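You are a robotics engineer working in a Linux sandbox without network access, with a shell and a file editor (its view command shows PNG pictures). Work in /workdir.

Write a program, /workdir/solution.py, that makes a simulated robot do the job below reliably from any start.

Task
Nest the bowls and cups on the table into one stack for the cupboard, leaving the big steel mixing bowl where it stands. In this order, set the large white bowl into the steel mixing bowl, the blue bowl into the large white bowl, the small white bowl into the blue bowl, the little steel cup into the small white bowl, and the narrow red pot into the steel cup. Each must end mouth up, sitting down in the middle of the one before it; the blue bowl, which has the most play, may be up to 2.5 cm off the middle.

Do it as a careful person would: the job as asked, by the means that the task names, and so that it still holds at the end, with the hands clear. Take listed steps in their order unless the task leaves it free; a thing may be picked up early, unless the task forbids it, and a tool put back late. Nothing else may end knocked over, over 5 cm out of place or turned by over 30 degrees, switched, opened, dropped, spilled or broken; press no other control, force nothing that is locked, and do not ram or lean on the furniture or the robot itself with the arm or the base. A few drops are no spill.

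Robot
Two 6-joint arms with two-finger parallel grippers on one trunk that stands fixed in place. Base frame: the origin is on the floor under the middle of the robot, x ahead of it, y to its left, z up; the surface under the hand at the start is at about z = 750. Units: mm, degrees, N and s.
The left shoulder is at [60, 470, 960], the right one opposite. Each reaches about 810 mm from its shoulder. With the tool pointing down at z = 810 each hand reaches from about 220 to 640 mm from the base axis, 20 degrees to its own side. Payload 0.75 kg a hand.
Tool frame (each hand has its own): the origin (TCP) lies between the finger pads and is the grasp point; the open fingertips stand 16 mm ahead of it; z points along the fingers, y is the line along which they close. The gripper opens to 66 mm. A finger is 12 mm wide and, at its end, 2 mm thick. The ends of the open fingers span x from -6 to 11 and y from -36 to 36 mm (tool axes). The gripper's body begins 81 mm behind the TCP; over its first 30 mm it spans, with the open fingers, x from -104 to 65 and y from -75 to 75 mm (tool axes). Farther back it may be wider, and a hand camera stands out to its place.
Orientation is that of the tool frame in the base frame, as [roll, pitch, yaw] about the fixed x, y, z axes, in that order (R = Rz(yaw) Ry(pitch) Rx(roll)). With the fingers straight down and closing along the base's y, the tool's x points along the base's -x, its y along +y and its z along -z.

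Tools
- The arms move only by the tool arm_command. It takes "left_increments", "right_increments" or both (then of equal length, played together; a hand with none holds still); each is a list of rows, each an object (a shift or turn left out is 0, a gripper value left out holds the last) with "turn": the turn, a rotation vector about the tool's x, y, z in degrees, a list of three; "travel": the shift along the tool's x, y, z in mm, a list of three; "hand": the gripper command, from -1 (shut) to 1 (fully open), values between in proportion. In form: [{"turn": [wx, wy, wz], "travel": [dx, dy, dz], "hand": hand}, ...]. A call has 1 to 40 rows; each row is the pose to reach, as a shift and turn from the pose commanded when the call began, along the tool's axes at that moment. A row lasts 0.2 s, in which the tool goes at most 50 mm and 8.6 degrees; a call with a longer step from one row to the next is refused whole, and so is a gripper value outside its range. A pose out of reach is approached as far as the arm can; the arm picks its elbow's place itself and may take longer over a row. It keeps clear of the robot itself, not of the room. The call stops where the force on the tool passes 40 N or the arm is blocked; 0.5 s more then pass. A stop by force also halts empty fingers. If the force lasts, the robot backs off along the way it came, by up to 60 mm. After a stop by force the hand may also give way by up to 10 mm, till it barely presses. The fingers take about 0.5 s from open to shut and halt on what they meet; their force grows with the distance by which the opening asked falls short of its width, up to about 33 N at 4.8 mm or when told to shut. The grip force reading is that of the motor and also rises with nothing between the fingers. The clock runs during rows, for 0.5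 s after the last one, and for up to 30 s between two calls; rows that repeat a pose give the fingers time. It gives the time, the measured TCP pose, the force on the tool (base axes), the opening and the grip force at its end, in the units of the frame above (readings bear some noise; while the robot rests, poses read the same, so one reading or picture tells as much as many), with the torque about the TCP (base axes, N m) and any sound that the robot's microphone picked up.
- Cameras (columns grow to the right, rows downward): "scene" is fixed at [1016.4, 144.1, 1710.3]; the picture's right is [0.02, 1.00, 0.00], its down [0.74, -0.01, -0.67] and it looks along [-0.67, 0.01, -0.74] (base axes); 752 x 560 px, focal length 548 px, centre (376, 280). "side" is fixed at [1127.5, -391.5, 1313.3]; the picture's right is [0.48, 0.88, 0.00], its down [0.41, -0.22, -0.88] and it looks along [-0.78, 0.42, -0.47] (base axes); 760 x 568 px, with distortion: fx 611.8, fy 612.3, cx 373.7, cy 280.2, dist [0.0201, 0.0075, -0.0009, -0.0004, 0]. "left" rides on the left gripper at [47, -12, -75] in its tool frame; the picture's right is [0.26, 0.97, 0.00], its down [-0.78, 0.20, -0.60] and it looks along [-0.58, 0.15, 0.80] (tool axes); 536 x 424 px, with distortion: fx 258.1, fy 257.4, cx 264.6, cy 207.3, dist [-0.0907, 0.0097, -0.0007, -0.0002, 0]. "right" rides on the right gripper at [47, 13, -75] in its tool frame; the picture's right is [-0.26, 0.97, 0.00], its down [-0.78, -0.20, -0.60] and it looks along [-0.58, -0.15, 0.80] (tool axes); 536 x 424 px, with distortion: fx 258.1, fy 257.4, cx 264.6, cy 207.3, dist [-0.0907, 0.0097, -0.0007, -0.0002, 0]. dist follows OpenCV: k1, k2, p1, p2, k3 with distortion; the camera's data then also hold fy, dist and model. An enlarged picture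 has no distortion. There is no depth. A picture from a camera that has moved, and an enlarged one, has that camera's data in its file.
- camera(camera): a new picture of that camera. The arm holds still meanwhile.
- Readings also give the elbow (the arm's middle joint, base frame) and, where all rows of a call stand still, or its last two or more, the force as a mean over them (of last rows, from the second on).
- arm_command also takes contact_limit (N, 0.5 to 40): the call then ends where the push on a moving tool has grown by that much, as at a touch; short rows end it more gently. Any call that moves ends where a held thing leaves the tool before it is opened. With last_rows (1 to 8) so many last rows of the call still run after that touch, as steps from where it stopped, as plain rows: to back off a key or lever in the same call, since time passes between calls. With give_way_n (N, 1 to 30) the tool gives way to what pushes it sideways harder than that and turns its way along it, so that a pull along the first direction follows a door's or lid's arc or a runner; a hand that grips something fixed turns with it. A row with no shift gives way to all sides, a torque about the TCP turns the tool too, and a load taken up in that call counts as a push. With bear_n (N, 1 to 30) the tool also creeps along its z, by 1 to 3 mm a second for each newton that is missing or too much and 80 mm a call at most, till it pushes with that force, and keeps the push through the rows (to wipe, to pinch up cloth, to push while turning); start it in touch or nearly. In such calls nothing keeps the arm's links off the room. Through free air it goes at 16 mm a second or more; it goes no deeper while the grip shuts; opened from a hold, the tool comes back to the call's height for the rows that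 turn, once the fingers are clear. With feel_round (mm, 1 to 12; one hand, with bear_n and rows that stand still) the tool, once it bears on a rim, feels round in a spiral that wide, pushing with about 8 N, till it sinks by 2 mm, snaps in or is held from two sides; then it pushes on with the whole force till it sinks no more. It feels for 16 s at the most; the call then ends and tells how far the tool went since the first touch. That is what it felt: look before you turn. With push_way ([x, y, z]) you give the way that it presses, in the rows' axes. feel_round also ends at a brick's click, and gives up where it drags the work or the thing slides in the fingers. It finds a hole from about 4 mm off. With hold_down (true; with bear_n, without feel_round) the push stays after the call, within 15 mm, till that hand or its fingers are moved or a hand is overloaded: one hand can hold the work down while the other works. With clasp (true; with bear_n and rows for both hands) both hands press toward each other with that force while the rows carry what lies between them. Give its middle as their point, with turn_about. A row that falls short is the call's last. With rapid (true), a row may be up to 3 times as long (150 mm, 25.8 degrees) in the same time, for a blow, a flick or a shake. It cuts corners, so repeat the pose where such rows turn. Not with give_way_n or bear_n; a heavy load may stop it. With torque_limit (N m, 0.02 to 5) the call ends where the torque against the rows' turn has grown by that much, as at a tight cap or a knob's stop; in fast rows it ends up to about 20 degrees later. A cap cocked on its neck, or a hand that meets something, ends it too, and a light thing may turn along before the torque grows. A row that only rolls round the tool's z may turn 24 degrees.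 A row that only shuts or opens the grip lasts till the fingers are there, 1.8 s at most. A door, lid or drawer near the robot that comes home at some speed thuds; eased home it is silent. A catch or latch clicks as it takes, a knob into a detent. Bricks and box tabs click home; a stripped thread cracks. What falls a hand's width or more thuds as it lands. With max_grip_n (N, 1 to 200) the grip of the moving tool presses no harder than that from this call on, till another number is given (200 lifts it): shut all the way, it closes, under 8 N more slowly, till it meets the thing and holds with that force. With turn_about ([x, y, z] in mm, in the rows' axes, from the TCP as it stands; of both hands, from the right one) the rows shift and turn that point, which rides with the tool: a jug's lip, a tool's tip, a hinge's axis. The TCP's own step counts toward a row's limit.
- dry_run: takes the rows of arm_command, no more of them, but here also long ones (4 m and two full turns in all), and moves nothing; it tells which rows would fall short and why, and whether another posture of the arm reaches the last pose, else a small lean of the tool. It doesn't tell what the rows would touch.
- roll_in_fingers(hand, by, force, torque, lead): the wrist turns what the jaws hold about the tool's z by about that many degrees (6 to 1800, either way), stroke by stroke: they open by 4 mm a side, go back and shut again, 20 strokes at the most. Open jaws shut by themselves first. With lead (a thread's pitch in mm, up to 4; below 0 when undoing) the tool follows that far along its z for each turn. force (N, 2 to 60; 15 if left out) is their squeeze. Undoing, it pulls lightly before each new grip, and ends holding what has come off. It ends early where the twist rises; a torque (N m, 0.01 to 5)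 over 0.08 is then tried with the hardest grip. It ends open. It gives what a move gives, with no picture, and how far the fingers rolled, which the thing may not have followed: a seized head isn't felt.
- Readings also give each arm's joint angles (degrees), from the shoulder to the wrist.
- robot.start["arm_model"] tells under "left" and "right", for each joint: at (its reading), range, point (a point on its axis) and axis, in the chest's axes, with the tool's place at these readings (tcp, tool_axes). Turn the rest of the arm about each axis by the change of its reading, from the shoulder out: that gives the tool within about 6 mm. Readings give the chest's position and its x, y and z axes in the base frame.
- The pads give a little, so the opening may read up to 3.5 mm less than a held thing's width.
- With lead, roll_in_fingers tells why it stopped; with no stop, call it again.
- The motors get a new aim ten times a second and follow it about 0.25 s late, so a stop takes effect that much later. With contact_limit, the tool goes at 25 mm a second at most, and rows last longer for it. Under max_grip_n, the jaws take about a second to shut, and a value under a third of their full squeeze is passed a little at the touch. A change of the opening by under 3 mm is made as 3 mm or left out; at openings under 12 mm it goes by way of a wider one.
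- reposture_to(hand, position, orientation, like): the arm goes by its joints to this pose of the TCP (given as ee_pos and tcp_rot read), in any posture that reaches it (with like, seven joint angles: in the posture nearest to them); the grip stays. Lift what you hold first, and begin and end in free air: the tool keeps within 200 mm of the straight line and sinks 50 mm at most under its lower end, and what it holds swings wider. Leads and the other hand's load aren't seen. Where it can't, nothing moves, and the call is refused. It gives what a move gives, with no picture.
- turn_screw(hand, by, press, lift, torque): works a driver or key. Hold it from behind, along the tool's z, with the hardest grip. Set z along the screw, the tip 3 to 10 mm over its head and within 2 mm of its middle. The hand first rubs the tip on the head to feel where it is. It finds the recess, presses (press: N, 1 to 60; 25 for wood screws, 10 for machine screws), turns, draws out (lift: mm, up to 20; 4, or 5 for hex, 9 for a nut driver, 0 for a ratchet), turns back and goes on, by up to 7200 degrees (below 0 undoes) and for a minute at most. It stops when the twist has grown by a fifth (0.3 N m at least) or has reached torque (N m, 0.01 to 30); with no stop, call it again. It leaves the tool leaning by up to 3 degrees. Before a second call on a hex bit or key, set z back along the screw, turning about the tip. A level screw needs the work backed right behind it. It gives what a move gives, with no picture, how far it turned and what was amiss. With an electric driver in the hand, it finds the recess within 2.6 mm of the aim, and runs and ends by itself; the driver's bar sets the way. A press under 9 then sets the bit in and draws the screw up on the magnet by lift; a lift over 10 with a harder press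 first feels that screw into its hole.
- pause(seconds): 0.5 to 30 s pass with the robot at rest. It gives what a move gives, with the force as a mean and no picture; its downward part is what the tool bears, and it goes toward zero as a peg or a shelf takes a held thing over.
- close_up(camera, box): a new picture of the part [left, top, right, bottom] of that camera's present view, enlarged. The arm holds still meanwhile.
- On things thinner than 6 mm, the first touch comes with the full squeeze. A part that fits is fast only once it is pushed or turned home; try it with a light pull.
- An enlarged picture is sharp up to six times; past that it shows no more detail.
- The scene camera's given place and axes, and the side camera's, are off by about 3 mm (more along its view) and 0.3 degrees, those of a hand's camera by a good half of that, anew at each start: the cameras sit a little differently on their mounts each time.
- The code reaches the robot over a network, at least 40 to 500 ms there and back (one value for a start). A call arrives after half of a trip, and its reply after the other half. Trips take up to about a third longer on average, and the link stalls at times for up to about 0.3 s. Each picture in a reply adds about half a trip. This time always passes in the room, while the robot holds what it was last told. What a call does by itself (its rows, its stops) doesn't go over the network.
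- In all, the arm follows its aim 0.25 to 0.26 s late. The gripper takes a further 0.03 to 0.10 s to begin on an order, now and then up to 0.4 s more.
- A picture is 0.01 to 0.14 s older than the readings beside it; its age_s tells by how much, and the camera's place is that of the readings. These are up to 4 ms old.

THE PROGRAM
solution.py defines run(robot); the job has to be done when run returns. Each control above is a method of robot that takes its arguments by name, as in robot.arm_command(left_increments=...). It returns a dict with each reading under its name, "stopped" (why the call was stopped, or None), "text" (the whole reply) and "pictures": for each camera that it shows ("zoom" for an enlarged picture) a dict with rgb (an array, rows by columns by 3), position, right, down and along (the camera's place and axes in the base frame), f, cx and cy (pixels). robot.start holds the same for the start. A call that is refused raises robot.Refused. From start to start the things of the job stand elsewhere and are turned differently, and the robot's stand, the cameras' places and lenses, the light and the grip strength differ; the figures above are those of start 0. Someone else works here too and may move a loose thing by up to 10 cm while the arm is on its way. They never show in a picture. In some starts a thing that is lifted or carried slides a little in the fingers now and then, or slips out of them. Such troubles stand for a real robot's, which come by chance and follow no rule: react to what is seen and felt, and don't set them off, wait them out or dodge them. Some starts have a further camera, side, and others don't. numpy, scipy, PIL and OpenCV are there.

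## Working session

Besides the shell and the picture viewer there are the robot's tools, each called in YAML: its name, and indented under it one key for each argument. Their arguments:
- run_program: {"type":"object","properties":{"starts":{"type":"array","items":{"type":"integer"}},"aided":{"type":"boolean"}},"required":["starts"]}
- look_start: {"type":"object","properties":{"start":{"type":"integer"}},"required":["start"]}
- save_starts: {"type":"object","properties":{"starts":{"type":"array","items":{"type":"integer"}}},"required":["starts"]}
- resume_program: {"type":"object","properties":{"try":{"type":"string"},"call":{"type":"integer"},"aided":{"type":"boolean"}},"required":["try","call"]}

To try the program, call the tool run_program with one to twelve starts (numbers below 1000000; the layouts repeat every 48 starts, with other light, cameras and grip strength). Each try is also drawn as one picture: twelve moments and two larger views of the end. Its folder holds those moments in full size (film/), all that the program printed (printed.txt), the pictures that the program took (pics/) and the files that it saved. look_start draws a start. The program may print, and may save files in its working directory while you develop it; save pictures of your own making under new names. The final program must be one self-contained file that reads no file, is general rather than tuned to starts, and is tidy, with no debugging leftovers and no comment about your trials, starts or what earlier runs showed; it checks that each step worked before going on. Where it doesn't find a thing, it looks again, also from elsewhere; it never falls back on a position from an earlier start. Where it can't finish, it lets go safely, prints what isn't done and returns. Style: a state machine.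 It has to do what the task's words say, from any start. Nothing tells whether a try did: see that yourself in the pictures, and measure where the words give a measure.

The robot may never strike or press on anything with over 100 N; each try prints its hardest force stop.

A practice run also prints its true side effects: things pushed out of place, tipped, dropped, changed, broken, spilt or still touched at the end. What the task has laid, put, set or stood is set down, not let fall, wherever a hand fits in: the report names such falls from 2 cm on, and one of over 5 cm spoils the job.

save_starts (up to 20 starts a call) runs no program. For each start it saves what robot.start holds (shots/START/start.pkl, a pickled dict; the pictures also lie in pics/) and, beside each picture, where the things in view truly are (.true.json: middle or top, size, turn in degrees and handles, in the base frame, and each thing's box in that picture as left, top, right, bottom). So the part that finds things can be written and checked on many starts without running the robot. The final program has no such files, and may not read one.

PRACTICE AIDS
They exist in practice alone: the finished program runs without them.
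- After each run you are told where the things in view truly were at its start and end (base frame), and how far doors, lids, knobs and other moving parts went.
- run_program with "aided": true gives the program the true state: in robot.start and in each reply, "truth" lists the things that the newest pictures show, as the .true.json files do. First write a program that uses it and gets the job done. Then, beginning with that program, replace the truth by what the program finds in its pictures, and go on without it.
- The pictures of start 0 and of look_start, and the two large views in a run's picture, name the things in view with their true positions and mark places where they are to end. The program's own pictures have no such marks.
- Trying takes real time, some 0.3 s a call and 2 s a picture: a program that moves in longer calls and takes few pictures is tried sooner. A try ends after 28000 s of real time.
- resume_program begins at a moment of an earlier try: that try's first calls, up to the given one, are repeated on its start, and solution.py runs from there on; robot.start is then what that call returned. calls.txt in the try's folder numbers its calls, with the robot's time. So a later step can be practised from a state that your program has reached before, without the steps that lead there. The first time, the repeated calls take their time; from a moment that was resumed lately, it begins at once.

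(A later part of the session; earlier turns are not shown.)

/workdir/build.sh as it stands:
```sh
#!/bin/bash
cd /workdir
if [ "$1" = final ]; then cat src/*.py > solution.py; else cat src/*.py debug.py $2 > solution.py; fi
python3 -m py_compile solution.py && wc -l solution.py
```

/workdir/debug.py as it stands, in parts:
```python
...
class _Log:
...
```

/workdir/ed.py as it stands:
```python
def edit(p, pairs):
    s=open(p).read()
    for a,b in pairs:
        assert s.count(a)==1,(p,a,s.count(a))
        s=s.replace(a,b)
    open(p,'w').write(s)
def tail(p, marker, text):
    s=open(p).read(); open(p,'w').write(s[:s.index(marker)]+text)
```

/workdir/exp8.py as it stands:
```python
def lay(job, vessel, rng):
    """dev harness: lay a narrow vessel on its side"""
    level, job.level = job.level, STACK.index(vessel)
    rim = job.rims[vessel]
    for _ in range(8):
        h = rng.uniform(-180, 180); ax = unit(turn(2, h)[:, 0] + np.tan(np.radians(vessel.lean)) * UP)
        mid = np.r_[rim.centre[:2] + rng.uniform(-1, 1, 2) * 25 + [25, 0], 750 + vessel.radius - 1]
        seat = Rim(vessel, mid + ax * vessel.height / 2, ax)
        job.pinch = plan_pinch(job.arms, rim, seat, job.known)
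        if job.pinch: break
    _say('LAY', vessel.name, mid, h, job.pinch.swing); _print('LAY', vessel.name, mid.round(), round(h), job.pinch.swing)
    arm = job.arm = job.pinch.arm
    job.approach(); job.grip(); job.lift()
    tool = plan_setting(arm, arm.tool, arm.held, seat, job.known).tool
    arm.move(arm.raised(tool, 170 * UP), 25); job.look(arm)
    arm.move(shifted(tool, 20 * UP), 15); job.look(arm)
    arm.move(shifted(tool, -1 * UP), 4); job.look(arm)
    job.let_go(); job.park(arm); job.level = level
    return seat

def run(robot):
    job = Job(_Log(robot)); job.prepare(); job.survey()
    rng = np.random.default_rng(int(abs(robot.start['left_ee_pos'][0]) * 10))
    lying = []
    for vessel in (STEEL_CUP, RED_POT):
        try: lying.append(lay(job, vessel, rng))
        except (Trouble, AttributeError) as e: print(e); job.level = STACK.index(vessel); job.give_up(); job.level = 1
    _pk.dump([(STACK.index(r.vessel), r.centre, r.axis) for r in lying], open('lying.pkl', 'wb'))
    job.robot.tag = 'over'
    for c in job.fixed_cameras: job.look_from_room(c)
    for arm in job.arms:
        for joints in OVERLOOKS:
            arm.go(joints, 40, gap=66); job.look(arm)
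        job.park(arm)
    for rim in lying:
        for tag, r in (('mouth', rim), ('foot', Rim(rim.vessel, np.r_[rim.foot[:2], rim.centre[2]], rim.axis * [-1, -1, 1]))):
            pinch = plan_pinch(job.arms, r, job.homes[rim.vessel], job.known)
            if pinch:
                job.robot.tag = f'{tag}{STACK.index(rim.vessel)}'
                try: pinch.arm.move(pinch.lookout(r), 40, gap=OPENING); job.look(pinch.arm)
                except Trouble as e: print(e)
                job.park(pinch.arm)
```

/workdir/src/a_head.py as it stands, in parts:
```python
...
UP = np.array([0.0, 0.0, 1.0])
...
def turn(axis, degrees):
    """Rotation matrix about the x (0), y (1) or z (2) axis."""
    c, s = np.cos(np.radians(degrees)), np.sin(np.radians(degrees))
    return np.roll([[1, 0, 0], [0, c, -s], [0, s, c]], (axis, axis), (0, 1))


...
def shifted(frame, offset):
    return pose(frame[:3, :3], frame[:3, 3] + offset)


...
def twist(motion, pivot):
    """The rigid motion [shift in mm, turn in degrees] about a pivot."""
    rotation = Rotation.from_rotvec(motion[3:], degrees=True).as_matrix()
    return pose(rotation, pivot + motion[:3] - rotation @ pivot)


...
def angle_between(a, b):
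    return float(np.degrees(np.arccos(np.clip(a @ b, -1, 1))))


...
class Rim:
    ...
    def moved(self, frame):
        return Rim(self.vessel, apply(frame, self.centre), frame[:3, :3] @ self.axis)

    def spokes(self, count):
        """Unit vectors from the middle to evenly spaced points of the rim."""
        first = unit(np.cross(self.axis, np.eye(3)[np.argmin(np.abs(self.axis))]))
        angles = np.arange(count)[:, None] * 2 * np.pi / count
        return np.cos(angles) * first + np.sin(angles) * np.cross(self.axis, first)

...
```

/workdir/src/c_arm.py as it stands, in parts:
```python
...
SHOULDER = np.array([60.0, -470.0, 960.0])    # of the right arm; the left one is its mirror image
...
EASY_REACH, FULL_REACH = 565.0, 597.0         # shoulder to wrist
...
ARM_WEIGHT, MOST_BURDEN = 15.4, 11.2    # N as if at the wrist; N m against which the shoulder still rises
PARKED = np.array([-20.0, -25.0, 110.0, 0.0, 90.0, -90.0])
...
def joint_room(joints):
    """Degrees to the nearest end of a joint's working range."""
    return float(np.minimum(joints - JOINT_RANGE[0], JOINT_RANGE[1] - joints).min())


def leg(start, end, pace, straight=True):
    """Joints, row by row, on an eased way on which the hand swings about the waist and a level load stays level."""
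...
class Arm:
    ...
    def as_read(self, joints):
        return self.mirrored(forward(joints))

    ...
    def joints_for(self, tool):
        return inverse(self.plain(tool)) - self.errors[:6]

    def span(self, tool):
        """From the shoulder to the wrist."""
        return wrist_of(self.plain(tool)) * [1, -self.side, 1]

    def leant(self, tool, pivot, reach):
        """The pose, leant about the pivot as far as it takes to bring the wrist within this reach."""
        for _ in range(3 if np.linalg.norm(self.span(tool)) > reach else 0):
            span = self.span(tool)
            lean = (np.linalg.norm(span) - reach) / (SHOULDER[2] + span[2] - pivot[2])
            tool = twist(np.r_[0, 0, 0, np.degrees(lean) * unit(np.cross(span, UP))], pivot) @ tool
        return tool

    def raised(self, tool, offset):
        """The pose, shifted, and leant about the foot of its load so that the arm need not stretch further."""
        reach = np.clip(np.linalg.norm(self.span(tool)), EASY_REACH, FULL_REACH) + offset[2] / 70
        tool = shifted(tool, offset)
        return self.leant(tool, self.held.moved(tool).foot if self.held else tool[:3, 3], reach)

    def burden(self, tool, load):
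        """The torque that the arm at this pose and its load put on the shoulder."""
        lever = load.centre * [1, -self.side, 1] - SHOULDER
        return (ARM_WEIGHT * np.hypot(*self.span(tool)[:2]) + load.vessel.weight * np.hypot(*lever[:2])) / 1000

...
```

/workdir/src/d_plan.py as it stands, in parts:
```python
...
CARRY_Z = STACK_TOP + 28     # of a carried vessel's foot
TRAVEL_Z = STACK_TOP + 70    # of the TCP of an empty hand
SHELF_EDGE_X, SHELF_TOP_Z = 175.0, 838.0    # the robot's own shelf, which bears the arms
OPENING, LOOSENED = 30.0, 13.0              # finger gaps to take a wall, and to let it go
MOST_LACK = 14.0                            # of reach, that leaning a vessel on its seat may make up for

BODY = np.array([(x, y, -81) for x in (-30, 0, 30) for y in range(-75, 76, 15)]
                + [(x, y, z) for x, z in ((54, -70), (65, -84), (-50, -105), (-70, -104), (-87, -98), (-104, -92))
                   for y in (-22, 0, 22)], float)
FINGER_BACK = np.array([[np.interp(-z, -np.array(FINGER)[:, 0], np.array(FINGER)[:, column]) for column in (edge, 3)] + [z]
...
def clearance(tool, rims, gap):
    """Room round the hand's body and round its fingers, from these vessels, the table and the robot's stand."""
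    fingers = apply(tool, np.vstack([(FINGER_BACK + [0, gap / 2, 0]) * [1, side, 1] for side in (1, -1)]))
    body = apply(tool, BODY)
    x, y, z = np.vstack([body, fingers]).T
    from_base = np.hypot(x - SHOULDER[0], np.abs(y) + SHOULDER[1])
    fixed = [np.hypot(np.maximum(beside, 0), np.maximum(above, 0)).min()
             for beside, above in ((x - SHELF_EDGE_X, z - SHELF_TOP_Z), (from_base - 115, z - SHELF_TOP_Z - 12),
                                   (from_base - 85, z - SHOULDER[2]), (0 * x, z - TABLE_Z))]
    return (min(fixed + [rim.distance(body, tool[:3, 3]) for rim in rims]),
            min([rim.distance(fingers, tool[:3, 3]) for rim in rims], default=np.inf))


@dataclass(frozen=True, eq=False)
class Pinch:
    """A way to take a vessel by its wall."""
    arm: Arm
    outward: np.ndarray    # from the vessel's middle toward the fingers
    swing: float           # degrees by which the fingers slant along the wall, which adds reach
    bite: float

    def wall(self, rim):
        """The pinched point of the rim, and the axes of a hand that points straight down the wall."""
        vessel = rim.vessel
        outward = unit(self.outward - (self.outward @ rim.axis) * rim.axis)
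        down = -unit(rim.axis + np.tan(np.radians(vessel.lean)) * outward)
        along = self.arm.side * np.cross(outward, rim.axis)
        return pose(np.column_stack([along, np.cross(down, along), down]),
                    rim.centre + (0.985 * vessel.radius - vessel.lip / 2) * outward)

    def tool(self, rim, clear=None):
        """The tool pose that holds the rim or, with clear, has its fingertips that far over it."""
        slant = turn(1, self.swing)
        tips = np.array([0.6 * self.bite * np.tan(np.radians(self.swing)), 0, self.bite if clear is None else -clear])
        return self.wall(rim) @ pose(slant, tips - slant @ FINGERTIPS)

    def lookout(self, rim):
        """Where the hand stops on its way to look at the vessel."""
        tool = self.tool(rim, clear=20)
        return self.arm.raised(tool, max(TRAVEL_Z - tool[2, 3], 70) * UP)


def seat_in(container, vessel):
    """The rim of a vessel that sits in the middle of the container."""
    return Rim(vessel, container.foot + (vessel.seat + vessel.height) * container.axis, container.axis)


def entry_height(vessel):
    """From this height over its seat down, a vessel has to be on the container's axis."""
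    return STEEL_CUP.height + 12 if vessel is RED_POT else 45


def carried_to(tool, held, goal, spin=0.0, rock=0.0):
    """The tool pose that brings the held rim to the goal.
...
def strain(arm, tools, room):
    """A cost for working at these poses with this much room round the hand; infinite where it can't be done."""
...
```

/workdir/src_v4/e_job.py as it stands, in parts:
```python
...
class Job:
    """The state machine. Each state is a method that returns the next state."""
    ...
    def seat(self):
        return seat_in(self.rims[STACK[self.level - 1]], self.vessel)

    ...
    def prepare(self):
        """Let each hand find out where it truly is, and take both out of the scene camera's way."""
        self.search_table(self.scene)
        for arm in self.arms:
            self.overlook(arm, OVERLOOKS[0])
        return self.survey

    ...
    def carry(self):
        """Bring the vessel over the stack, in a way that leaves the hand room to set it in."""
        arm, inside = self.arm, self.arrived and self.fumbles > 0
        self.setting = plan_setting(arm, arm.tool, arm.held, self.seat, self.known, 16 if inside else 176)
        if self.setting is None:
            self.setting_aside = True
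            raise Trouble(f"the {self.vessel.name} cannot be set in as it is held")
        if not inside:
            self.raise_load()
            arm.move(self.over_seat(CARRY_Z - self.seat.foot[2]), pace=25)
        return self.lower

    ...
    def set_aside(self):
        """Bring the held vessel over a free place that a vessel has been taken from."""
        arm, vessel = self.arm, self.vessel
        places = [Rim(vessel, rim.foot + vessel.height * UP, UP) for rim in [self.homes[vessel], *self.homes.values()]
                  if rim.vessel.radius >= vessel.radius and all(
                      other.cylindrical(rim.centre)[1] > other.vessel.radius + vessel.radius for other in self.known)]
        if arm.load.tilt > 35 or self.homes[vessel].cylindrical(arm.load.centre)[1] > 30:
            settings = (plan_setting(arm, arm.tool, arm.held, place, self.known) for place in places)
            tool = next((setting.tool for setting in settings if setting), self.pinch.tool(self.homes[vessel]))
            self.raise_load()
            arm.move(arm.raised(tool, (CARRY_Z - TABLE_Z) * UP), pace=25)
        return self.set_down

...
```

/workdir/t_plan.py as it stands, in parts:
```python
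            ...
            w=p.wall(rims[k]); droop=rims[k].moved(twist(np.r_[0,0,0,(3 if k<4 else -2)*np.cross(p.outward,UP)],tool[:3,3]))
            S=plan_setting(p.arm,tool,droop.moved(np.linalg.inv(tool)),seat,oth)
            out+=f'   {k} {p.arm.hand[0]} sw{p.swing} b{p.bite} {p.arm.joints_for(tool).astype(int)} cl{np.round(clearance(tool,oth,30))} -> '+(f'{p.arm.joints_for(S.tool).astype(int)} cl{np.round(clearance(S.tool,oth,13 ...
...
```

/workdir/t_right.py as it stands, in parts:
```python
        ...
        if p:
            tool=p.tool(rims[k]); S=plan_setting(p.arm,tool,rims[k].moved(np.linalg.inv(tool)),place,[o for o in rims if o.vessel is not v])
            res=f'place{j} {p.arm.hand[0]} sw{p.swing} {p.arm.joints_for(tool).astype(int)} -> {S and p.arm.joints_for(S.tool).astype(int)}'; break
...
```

View /workdir/start0/pics/000_side.png

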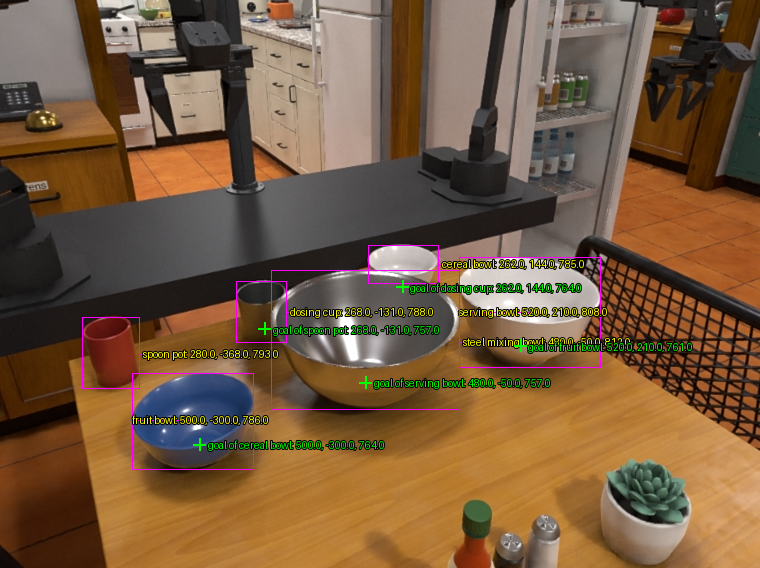

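```bash
cd /workdir && python3 - <<'EOF'
from ed import *
tail('src/d_plan.py', "@dataclass(frozen=True, eq=False)\nclass Setting", '''@dataclass(frozen=True, eq=False)
class Setting:
    """A way to set a held vessel on its seat."""
    cost: float
    tool: np.ndarray
    joints: np.ndarray
    rock: float
    short: float    # mm that it has to stop over the seat, where the hand fits in no further


def setting_options(arm, tool, held, seat, rims, most_spin=176):
    """The settings for a vessel that is held like this, best first."""
    options, vessel = [], seat.vessel
    for short in (0, 5, 10):
        for spin in range(-most_spin, most_spin + 1, 8):
            for rock in np.linspace(0, vessel.rock, 7 if vessel.rock else 1):
                level = shifted(carried_to(tool, held, seat, spin, rock), (vessel.short + short) * seat.axis)
                lack = np.linalg.norm(arm.span(level)) - FULL_REACH
                if lack > MOST_LACK:
                    break
                there = arm.leant(level, seat.foot, FULL_REACH)
                joints = arm.joints_for(there)
                if joint_room(joints) < 0:
                    break
                cost = (strain(arm, [there], clearance(there, rims, LOOSENED))
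                        + abs(joints[5] + 90) / 10 + rock + 16 * short + 3 * max(lack, 0))
                if np.isfinite(cost):
                    options.append(Setting(cost, there, joints, rock, vessel.short + short))
        if any(setting.cost < 16 * (short + 5) for setting in options):
            break
    return sorted(options, key=lambda setting: setting.cost)


def can_travel(arm, *tools):
    """Whether the joints let the hand go from over each of these poses to over the next."""
    joints = [arm.joints_for(arm.raised(tool, max(CARRY_Z + 70 - tool[2, 3], 0) * UP)) for tool in tools]
    return all(joint_room(leg(start, end, 60)) > -2 for start, end in zip(joints, joints[1:]))


def plan_setting(arm, seat, rims, most_spin=176):
    """The best setting for what the arm holds, or None."""
    options = setting_options(arm, arm.tool, arm.held, seat, rims, most_spin)
    return next((setting for setting in options if can_travel(arm, arm.tool, setting.tool)), None)


def pinch_options(arm, swing, bite, rim, seat, others, failed):
    """Costs, pinches round the rim, and settings that take the vessel to its seat."""
    vessel, outward = rim.vessel, seat.spokes(1)[0]
    sample = Pinch(arm, outward, swing, bite).tool(seat)
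    drooping = seat.moved(twist(np.r_[0, 0, 0, (-1 if vessel.narrow else 3) * np.cross(outward, seat.axis)], sample[:3, 3]))
    settings = setting_options(arm, sample, drooping.moved(np.linalg.inv(sample)), seat, others)[:30]
    for outward in rim.spokes(36) if settings else []:
        pinch = Pinch(arm, outward, swing, bite)
        tool = pinch.tool(rim)
        joints, spare = arm.joints_for(tool), MOST_BURDEN - arm.burden(tool, rim)
        if joint_room(joints) >= 0 and spare > -0.3:
            cost = (strain(arm, [tool, pinch.tool(rim, clear=30)], clearance(tool, others, OPENING))
                    + 0.5 * abs(swing - (24 if vessel.narrow else 0)) + 5 * vessel.weight * (vessel.bite - bite)
                    + 30 * max(0.9 - spare, 0) + 25 * sum(pinch.resembles(other) for other in failed))
            for setting in settings if np.isfinite(cost) else []:
                yield cost + setting.cost + abs(setting.joints[5] - joints[5]) / 30, pinch, setting


def plan_pinch(arms, rim, seat, rims, failed=()):
    """The best way to take this vessel to its seat, or None. It bites less deep only where room is short."""
    others = [other for other in rims if other.vessel is not rim.vessel]
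    near = [arm for arm in arms if np.linalg.norm((rim.centre * [1, -arm.side, 1] - SHOULDER)[:2]) < 780]
    rounds = [[(swing, bite) for swing in range(0, 43, 6)] for bite in (rim.vessel.bite, rim.vessel.bite - 6)]
    options, best = [], None
    for holds in [RIGHTING_HOLDS] if rim.fallen or seat.fallen else rounds:
        options += [option for arm in near for hold in holds
                    for option in pinch_options(arm, *hold, rim, seat, others, failed)]
        for cost, pinch, setting in sorted(options, key=lambda option: option[0])[:400]:
            way_in = clearance(pinch.tool(rim, clear=16), others, OPENING)
            if min(way_in) > 0 and can_travel(pinch.arm, pinch.arm.as_read(PARKED), pinch.tool(rim), setting.tool):
                best = pinch
                break
        if best and cost < 70:
            break
    return best
''')
edit('src/d_plan.py', [
("""SHELF_EDGE_X, SHELF_TOP_Z = 175.0, 838.0    # the robot's own shelf, which bears the arms""", """SHELF_EDGE_X, SHELF_TOP_Z = 187.0, 848.0    # the robot's own shelf, which bears the arms, with a margin"""),
("above in ((x - SHELF_EDGE_X, z - SHELF_TOP_Z), (from_base - 115, z - SHELF_TOP_Z - 12)", "above in ((x - SHELF_EDGE_X, z - SHELF_TOP_Z), (from_base - 115, z - SHELF_TOP_Z - 5)"),
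("""

BODY = np.array(""", """
RIGHTING_HOLDS = ((-42, 15), (-30, 16), (36, 16), (42, 15), (48, 12))    # swings and bites for a fallen vessel

BODY = np.array("""),
("""        slant = turn(1, self.swing)
        tips = np.array([0.6 * self.bite * np.tan(np.radians(self.swing)), 0, self.bite if clear is None else -clear])
""", """        slant = turn(1, self.swing)
        lead = 0.6 * self.bite * np.tan(np.radians(self.swing)) + 0.5 * (self.swing - np.clip(self.swing, -30, 30))
        tips = np.array([lead, 0, self.bite if clear is None else -clear])
"""),
("""    def lookout(self, rim):
""", """    def resembles(self, other):
        return self.arm is other.arm and angle_between(self.outward, other.outward) + abs(self.swing - other.swing) < 35

    def lookout(self, rim):
"""),
])
edit('src/e_job.py', [
("plan_setting(arm, arm.tool, arm.held, self.seat,", "plan_setting(arm, self.seat,"),
("plan_setting(arm, arm.tool, arm.held, place,", "plan_setting(arm, place,"),
])
edit('t_plan.py', [("S=plan_setting(p.arm,tool,droop.moved(np.linalg.inv(tool)),seat,oth)", "S=next((x for x in setting_options(p.arm,tool,droop.moved(np.linalg.inv(tool)),seat,oth) if can_travel(p.arm,tool,x.tool)),None)")])
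edit('t_right.py', [("S=plan_setting(p.arm,tool,rims[k].moved(np.linalg.inv(tool)),place,[o for o in rims if o.vessel is not v])", "S=next((x for x in setting_options(p.arm,tool,rims[k].moved(np.linalg.inv(tool)),place,[o for o in rims if o.vessel is not v]) if can_travel(p.arm,tool,x.tool)),None)")])
EOF
(python3 t_right.py 1 16 > /tmp/a.txt & python3 t_right.py 2 16 > /tmp/b.txt; wait; cat /tmp/a.txt /tmp/b.txt | cut -c1-50 | paste - -)
```

```text
v5 [ 278 -292] h162 3s	v4 [251 11] h18 2s
v5 [ 286 -184] h-61 place5 r sw36 [ 19 36 115 51 7	v4 [270 -37] h-132 2s
v4 [222 -4] h90 place4 l sw36 [ 45 45 108 96 77 -7	v5 [ 292 -322] h-80 place5 r sw36 [ -8 31 130 46 7
v4 [238 177] h44 place4 l sw-30 [ 20 33 127 80 71 	v5 [ 239 -316] h-158 2s
v5 [ 272 -215] h-86 place5 r sw36 [ 11 31 134 67 6	v5 [ 251 -237] h66 place5 r sw-42 [ 54 48 83 3 98 
v5 [ 383 -316] h-111 place5 r sw36 [ -9 30 134 74 	v5 [ 248 -246] h-177 4s
v5 [ 247 -210] h-79 place5 r sw36 [ 14 31 133 62 6	v5 [311 -82] h167 3s
v5 [ 283 -277] h-28 place5 r sw36 [ 16 43 99 21 93	v5 [ 326 -304] h58 place5 r sw36 [ 47 51 81 -30 10
10 16	v4 [300 -70] h-73 2s
v5 [ 218 -246] h82 4s	v4 [350 23] h-24 2s
v5 [ 292 -202] h168 3s	v4 [296 70] h-55 3s
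v5 [ 322 -232] h-65 place5 r sw36 [ 10 37 112 47 7	v5 [ 304 -200] h138 4s
v5 [ 277 -157] h-34 place5 r sw36 [ 29 46 91 36 91	v5 [ 273 -105] h-22 place5 r sw36 [ 33 47 90 43 82
v5 [ 260 -225] h-1 place5 r sw36 [ 31 47 87 16 98 	v5 [ 220 -221] h-102 3s
v5 [ 317 -247] h-16 place5 r sw36 [ 21 49 83 20 99	v4 [223 -1] h-33 place4 r sw36 [ 48 51 77 49 87 -9
v4 [ 338 -178] h-4 place4 r sw36 [ 26 55 70 26 101	v5 [ 272 -166] h68 place5 l sw36 [ 56 58 63 68 55 
v4 [304 98] h154 3s	8 16
```

```bash
cd /workdir && python3 - <<'EOF'
from ed import *
edit('exp8.py', [("plan_setting(arm, arm.tool, arm.held, seat, job.known)", "plan_setting(arm, seat, job.known)"),
("for _ in range(8):","for _ in range(14):"),
("    job = Job(_Log(robot)); job.prepare()", "    Job.arrived = False\n    job = Job(_Log(robot)); job.prepare()")])
EOF
./build.sh dev exp8.py
```

```text
1529 solution.py
```

run_program:
  starts: [12,23,28,13]
  aided: true

```text
start 12: the program ran to its end; ended at 176 s after 76 calls; force stops 0; side effects: none; picture: runs/028_start12/film.png
truly, at the start (base frame, mm): serving bowl middle [570.0, 260.0, 808.0], turned -90.0 degrees; mixing bowl top [530.0, 0.0, 754.0], turned -90.0 degrees; fruit bowl middle [550.0, -250.0, 786.0], turned -90.0 degrees; serving bowl top [570.0, 260.0, 761.0], turned -90.0 degrees; cereal bowl middle [350.0, 210.0, 785.0], turned -90.0 degrees; fruit bowl top [550.0, -250.0, 761.0], turned -90.0 degrees; dosing cup middle [305.0, -179.0, 788.0], turned -128.0 degrees; bowl top [350.0, 210.0, 761.0], turned -90.0 degrees; spoon pot middle [316.0, -306.0, 793.0], turned -29.0 degrees; grinder cup top [305.0, -179.0, 754.0], turned -128.0 degrees; steel mixing bowl middle [530.0, 0.0, 812.0], turned -90.0 degrees
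truly, at the end (base frame, mm): serving bowl middle [570.0, 260.0, 808.0], turned -90.0 degrees; mixing bowl top [530.0, 0.0, 754.0], turned -90.0 degrees; fruit bowl middle [550.0, -250.0, 786.0], turned -90.0 degrees; serving bowl top [570.0, 260.0, 761.0], turned -90.0 degrees; cereal bowl middle [350.0, 210.0, 785.0], turned -90.0 degrees; fruit bowl top [550.0, -250.0, 761.0], turned -90.0 degrees; dosing cup middle [303.0, -186.0, 788.0], turned -110.0 degrees; bowl top [350.0, 210.0, 761.0], turned -90.0 degrees; spoon pot middle [317.0, -317.0, 793.0], turned 16.0 degrees; grinder cup top [303.0, -186.0, 754.0], turned -110.0 degrees
LAY steel cup [ 351. -182.  788.] 174 36
the right arm cannot go there
LAY red pot [ 347. -310.  781.] 144 36
the right arm cannot go there

start 23: the program ran to its end; ended at 189 s after 80 calls; force stops 0; side effects: spoon pot tipped; picture: runs/028_start23/film.png
truly, at the start (base frame, mm): serving bowl middle [520.0, 260.0, 808.0], turned -90.0 degrees; mixing bowl top [480.0, 0.0, 754.0], turned -90.0 degrees; fruit bowl middle [500.0, -250.0, 786.0], turned -90.0 degrees; cereal bowl middle [258.0, 118.0, 785.0], turned -87.0 degrees; fruit bowl top [500.0, -250.0, 761.0], turned -90.0 degrees; dosing cup middle [267.0, -183.0, 788.0], turned -39.0 degrees; bowl top [258.0, 118.0, 761.0], turned -87.0 degrees; spoon pot middle [280.0, -316.0, 793.0], turned 168.0 degrees; grinder cup top [267.0, -183.0, 754.0], turned -39.0 degrees; steel mixing bowl middle [480.0, 0.0, 812.0], turned -90.0 degrees
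truly, at the end (base frame, mm): serving bowl middle [520.0, 260.0, 808.0], turned -90.0 degrees; mixing bowl top [480.0, 0.0, 754.0], turned -90.0 degrees; fruit bowl middle [500.0, -250.0, 786.0], turned -90.0 degrees; serving bowl top [520.0, 260.0, 761.0], turned -90.0 degrees; cereal bowl middle [258.0, 118.0, 785.0], turned -87.0 degrees; fruit bowl top [500.0, -250.0, 761.0], turned -90.0 degrees; dosing cup middle [385.0, -185.0, 788.0], turned 114.0 degrees; spoon pot middle [300.0, -322.0, 780.0], turned -16.0 degrees; grinder cup top [385.0, -185.0, 754.0], turned 114.0 degrees
LAY steel cup [ 309. -180.  788.] -124 -42
out of the right arm's reach
set_aside: out of the right arm's reach
set_down: out of the right arm's reach
clear_hands: out of the right arm's reach
clear_hands: out of the right arm's reach
clear_hands: out of the right arm's reach
LAY red pot [ 300. -329.  781.] 79 36

start 28: the program ran to its end; ended at 246 s after 86 calls; force stops 0; side effects: spoon pot tipped; picture: runs/028_start28/film.png
truly, at the start (base frame, mm): serving bowl middle [570.0, 210.0, 808.0], turned -90.0 degrees; mixing bowl top [530.0, -50.0, 754.0], turned -90.0 degrees; fruit bowl middle [550.0, -300.0, 786.0], turned -90.0 degrees; serving bowl top [570.0, 210.0, 761.0], turned -90.0 degrees; cereal bowl middle [302.0, 101.0, 785.0], turned -8.0 degrees; fruit bowl top [550.0, -300.0, 761.0], turned -90.0 degrees; dosing cup middle [307.0, -27.0, 788.0], turned 173.0 degrees; bowl top [302.0, 101.0, 761.0], turned -8.0 degrees; spoon pot middle [288.0, -210.0, 793.0], turned 16.0 degrees; grinder cup top [307.0, -27.0, 754.0], turned 173.0 degrees; steel mixing bowl middle [530.0, -50.0, 812.0], turned -90.0 degrees
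truly, at the end (base frame, mm): serving bowl middle [570.0, 210.0, 808.0], turned -90.0 degrees; mixing bowl top [553.0, -49.0, 754.0], turned -95.0 degrees; fruit bowl middle [550.0, -300.0, 786.0], turned -90.0 degrees; serving bowl top [570.0, 210.0, 761.0], turned -90.0 degrees; cereal bowl middle [302.0, 101.0, 785.0], turned -8.0 degrees; fruit bowl top [550.0, -300.0, 761.0], turned -90.0 degrees; dosing cup middle [325.0, -18.0, 788.0], turned -176.0 degrees; bowl top [302.0, 101.0, 761.0], turned -8.0 degrees; spoon pot middle [332.0, -201.0, 780.0], turned 163.0 degrees; grinder cup top [325.0, -18.0, 754.0], turned -176.0 degrees
LAY steel cup [331.  -2. 788.] -164 36
out of the left arm's reach
LAY red pot [ 311. -197.  781.] 54 42

start 13: the program ran to its end; ended at 184 s after 76 calls; force stops 0; side effects: grinder cup tipped; spoon pot tipped; picture: runs/028_start13/film.png
truly, at the start (base frame, mm): serving bowl middle [520.0, 210.0, 808.0], turned -90.0 degrees; mixing bowl top [480.0, -50.0, 754.0], turned -90.0 degrees; fruit bowl middle [500.0, -300.0, 786.0], turned -90.0 degrees; serving bowl top [520.0, 210.0, 761.0], turned -90.0 degrees; cereal bowl middle [260.0, 133.0, 785.0], turned 95.0 degrees; fruit bowl top [500.0, -300.0, 761.0], turned -90.0 degrees; dosing cup middle [269.0, -81.0, 788.0], turned 115.0 degrees; bowl top [260.0, 133.0, 761.0], turned 95.0 degrees; spoon pot middle [246.0, -270.0, 793.0], turned -120.0 degrees; grinder cup top [269.0, -81.0, 754.0], turned 115.0 degrees; steel mixing bowl middle [480.0, -50.0, 812.0], turned -90.0 degrees
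truly, at the end (base frame, mm): serving bowl middle [520.0, 210.0, 808.0], turned -90.0 degrees; mixing bowl top [480.0, -50.0, 754.0], turned -90.0 degrees; fruit bowl middle [517.0, -306.0, 786.0], turned -88.0 degrees; serving bowl top [520.0, 210.0, 761.0], turned -90.0 degrees; cereal bowl middle [260.0, 133.0, 785.0], turned 95.0 degrees; fruit bowl top [517.0, -306.0, 761.0], turned -88.0 degrees; dosing cup middle [285.0, -101.0, 786.0], turned 9.0 degrees; bowl top [260.0, 133.0, 761.0], turned 95.0 degrees; spoon pot middle [291.0, -274.0, 780.0], turned -122.0 degrees
LAY steel cup [281. -95. 788.] -70 -30
LAY red pot [ 297. -258.  781.] -36 36
```

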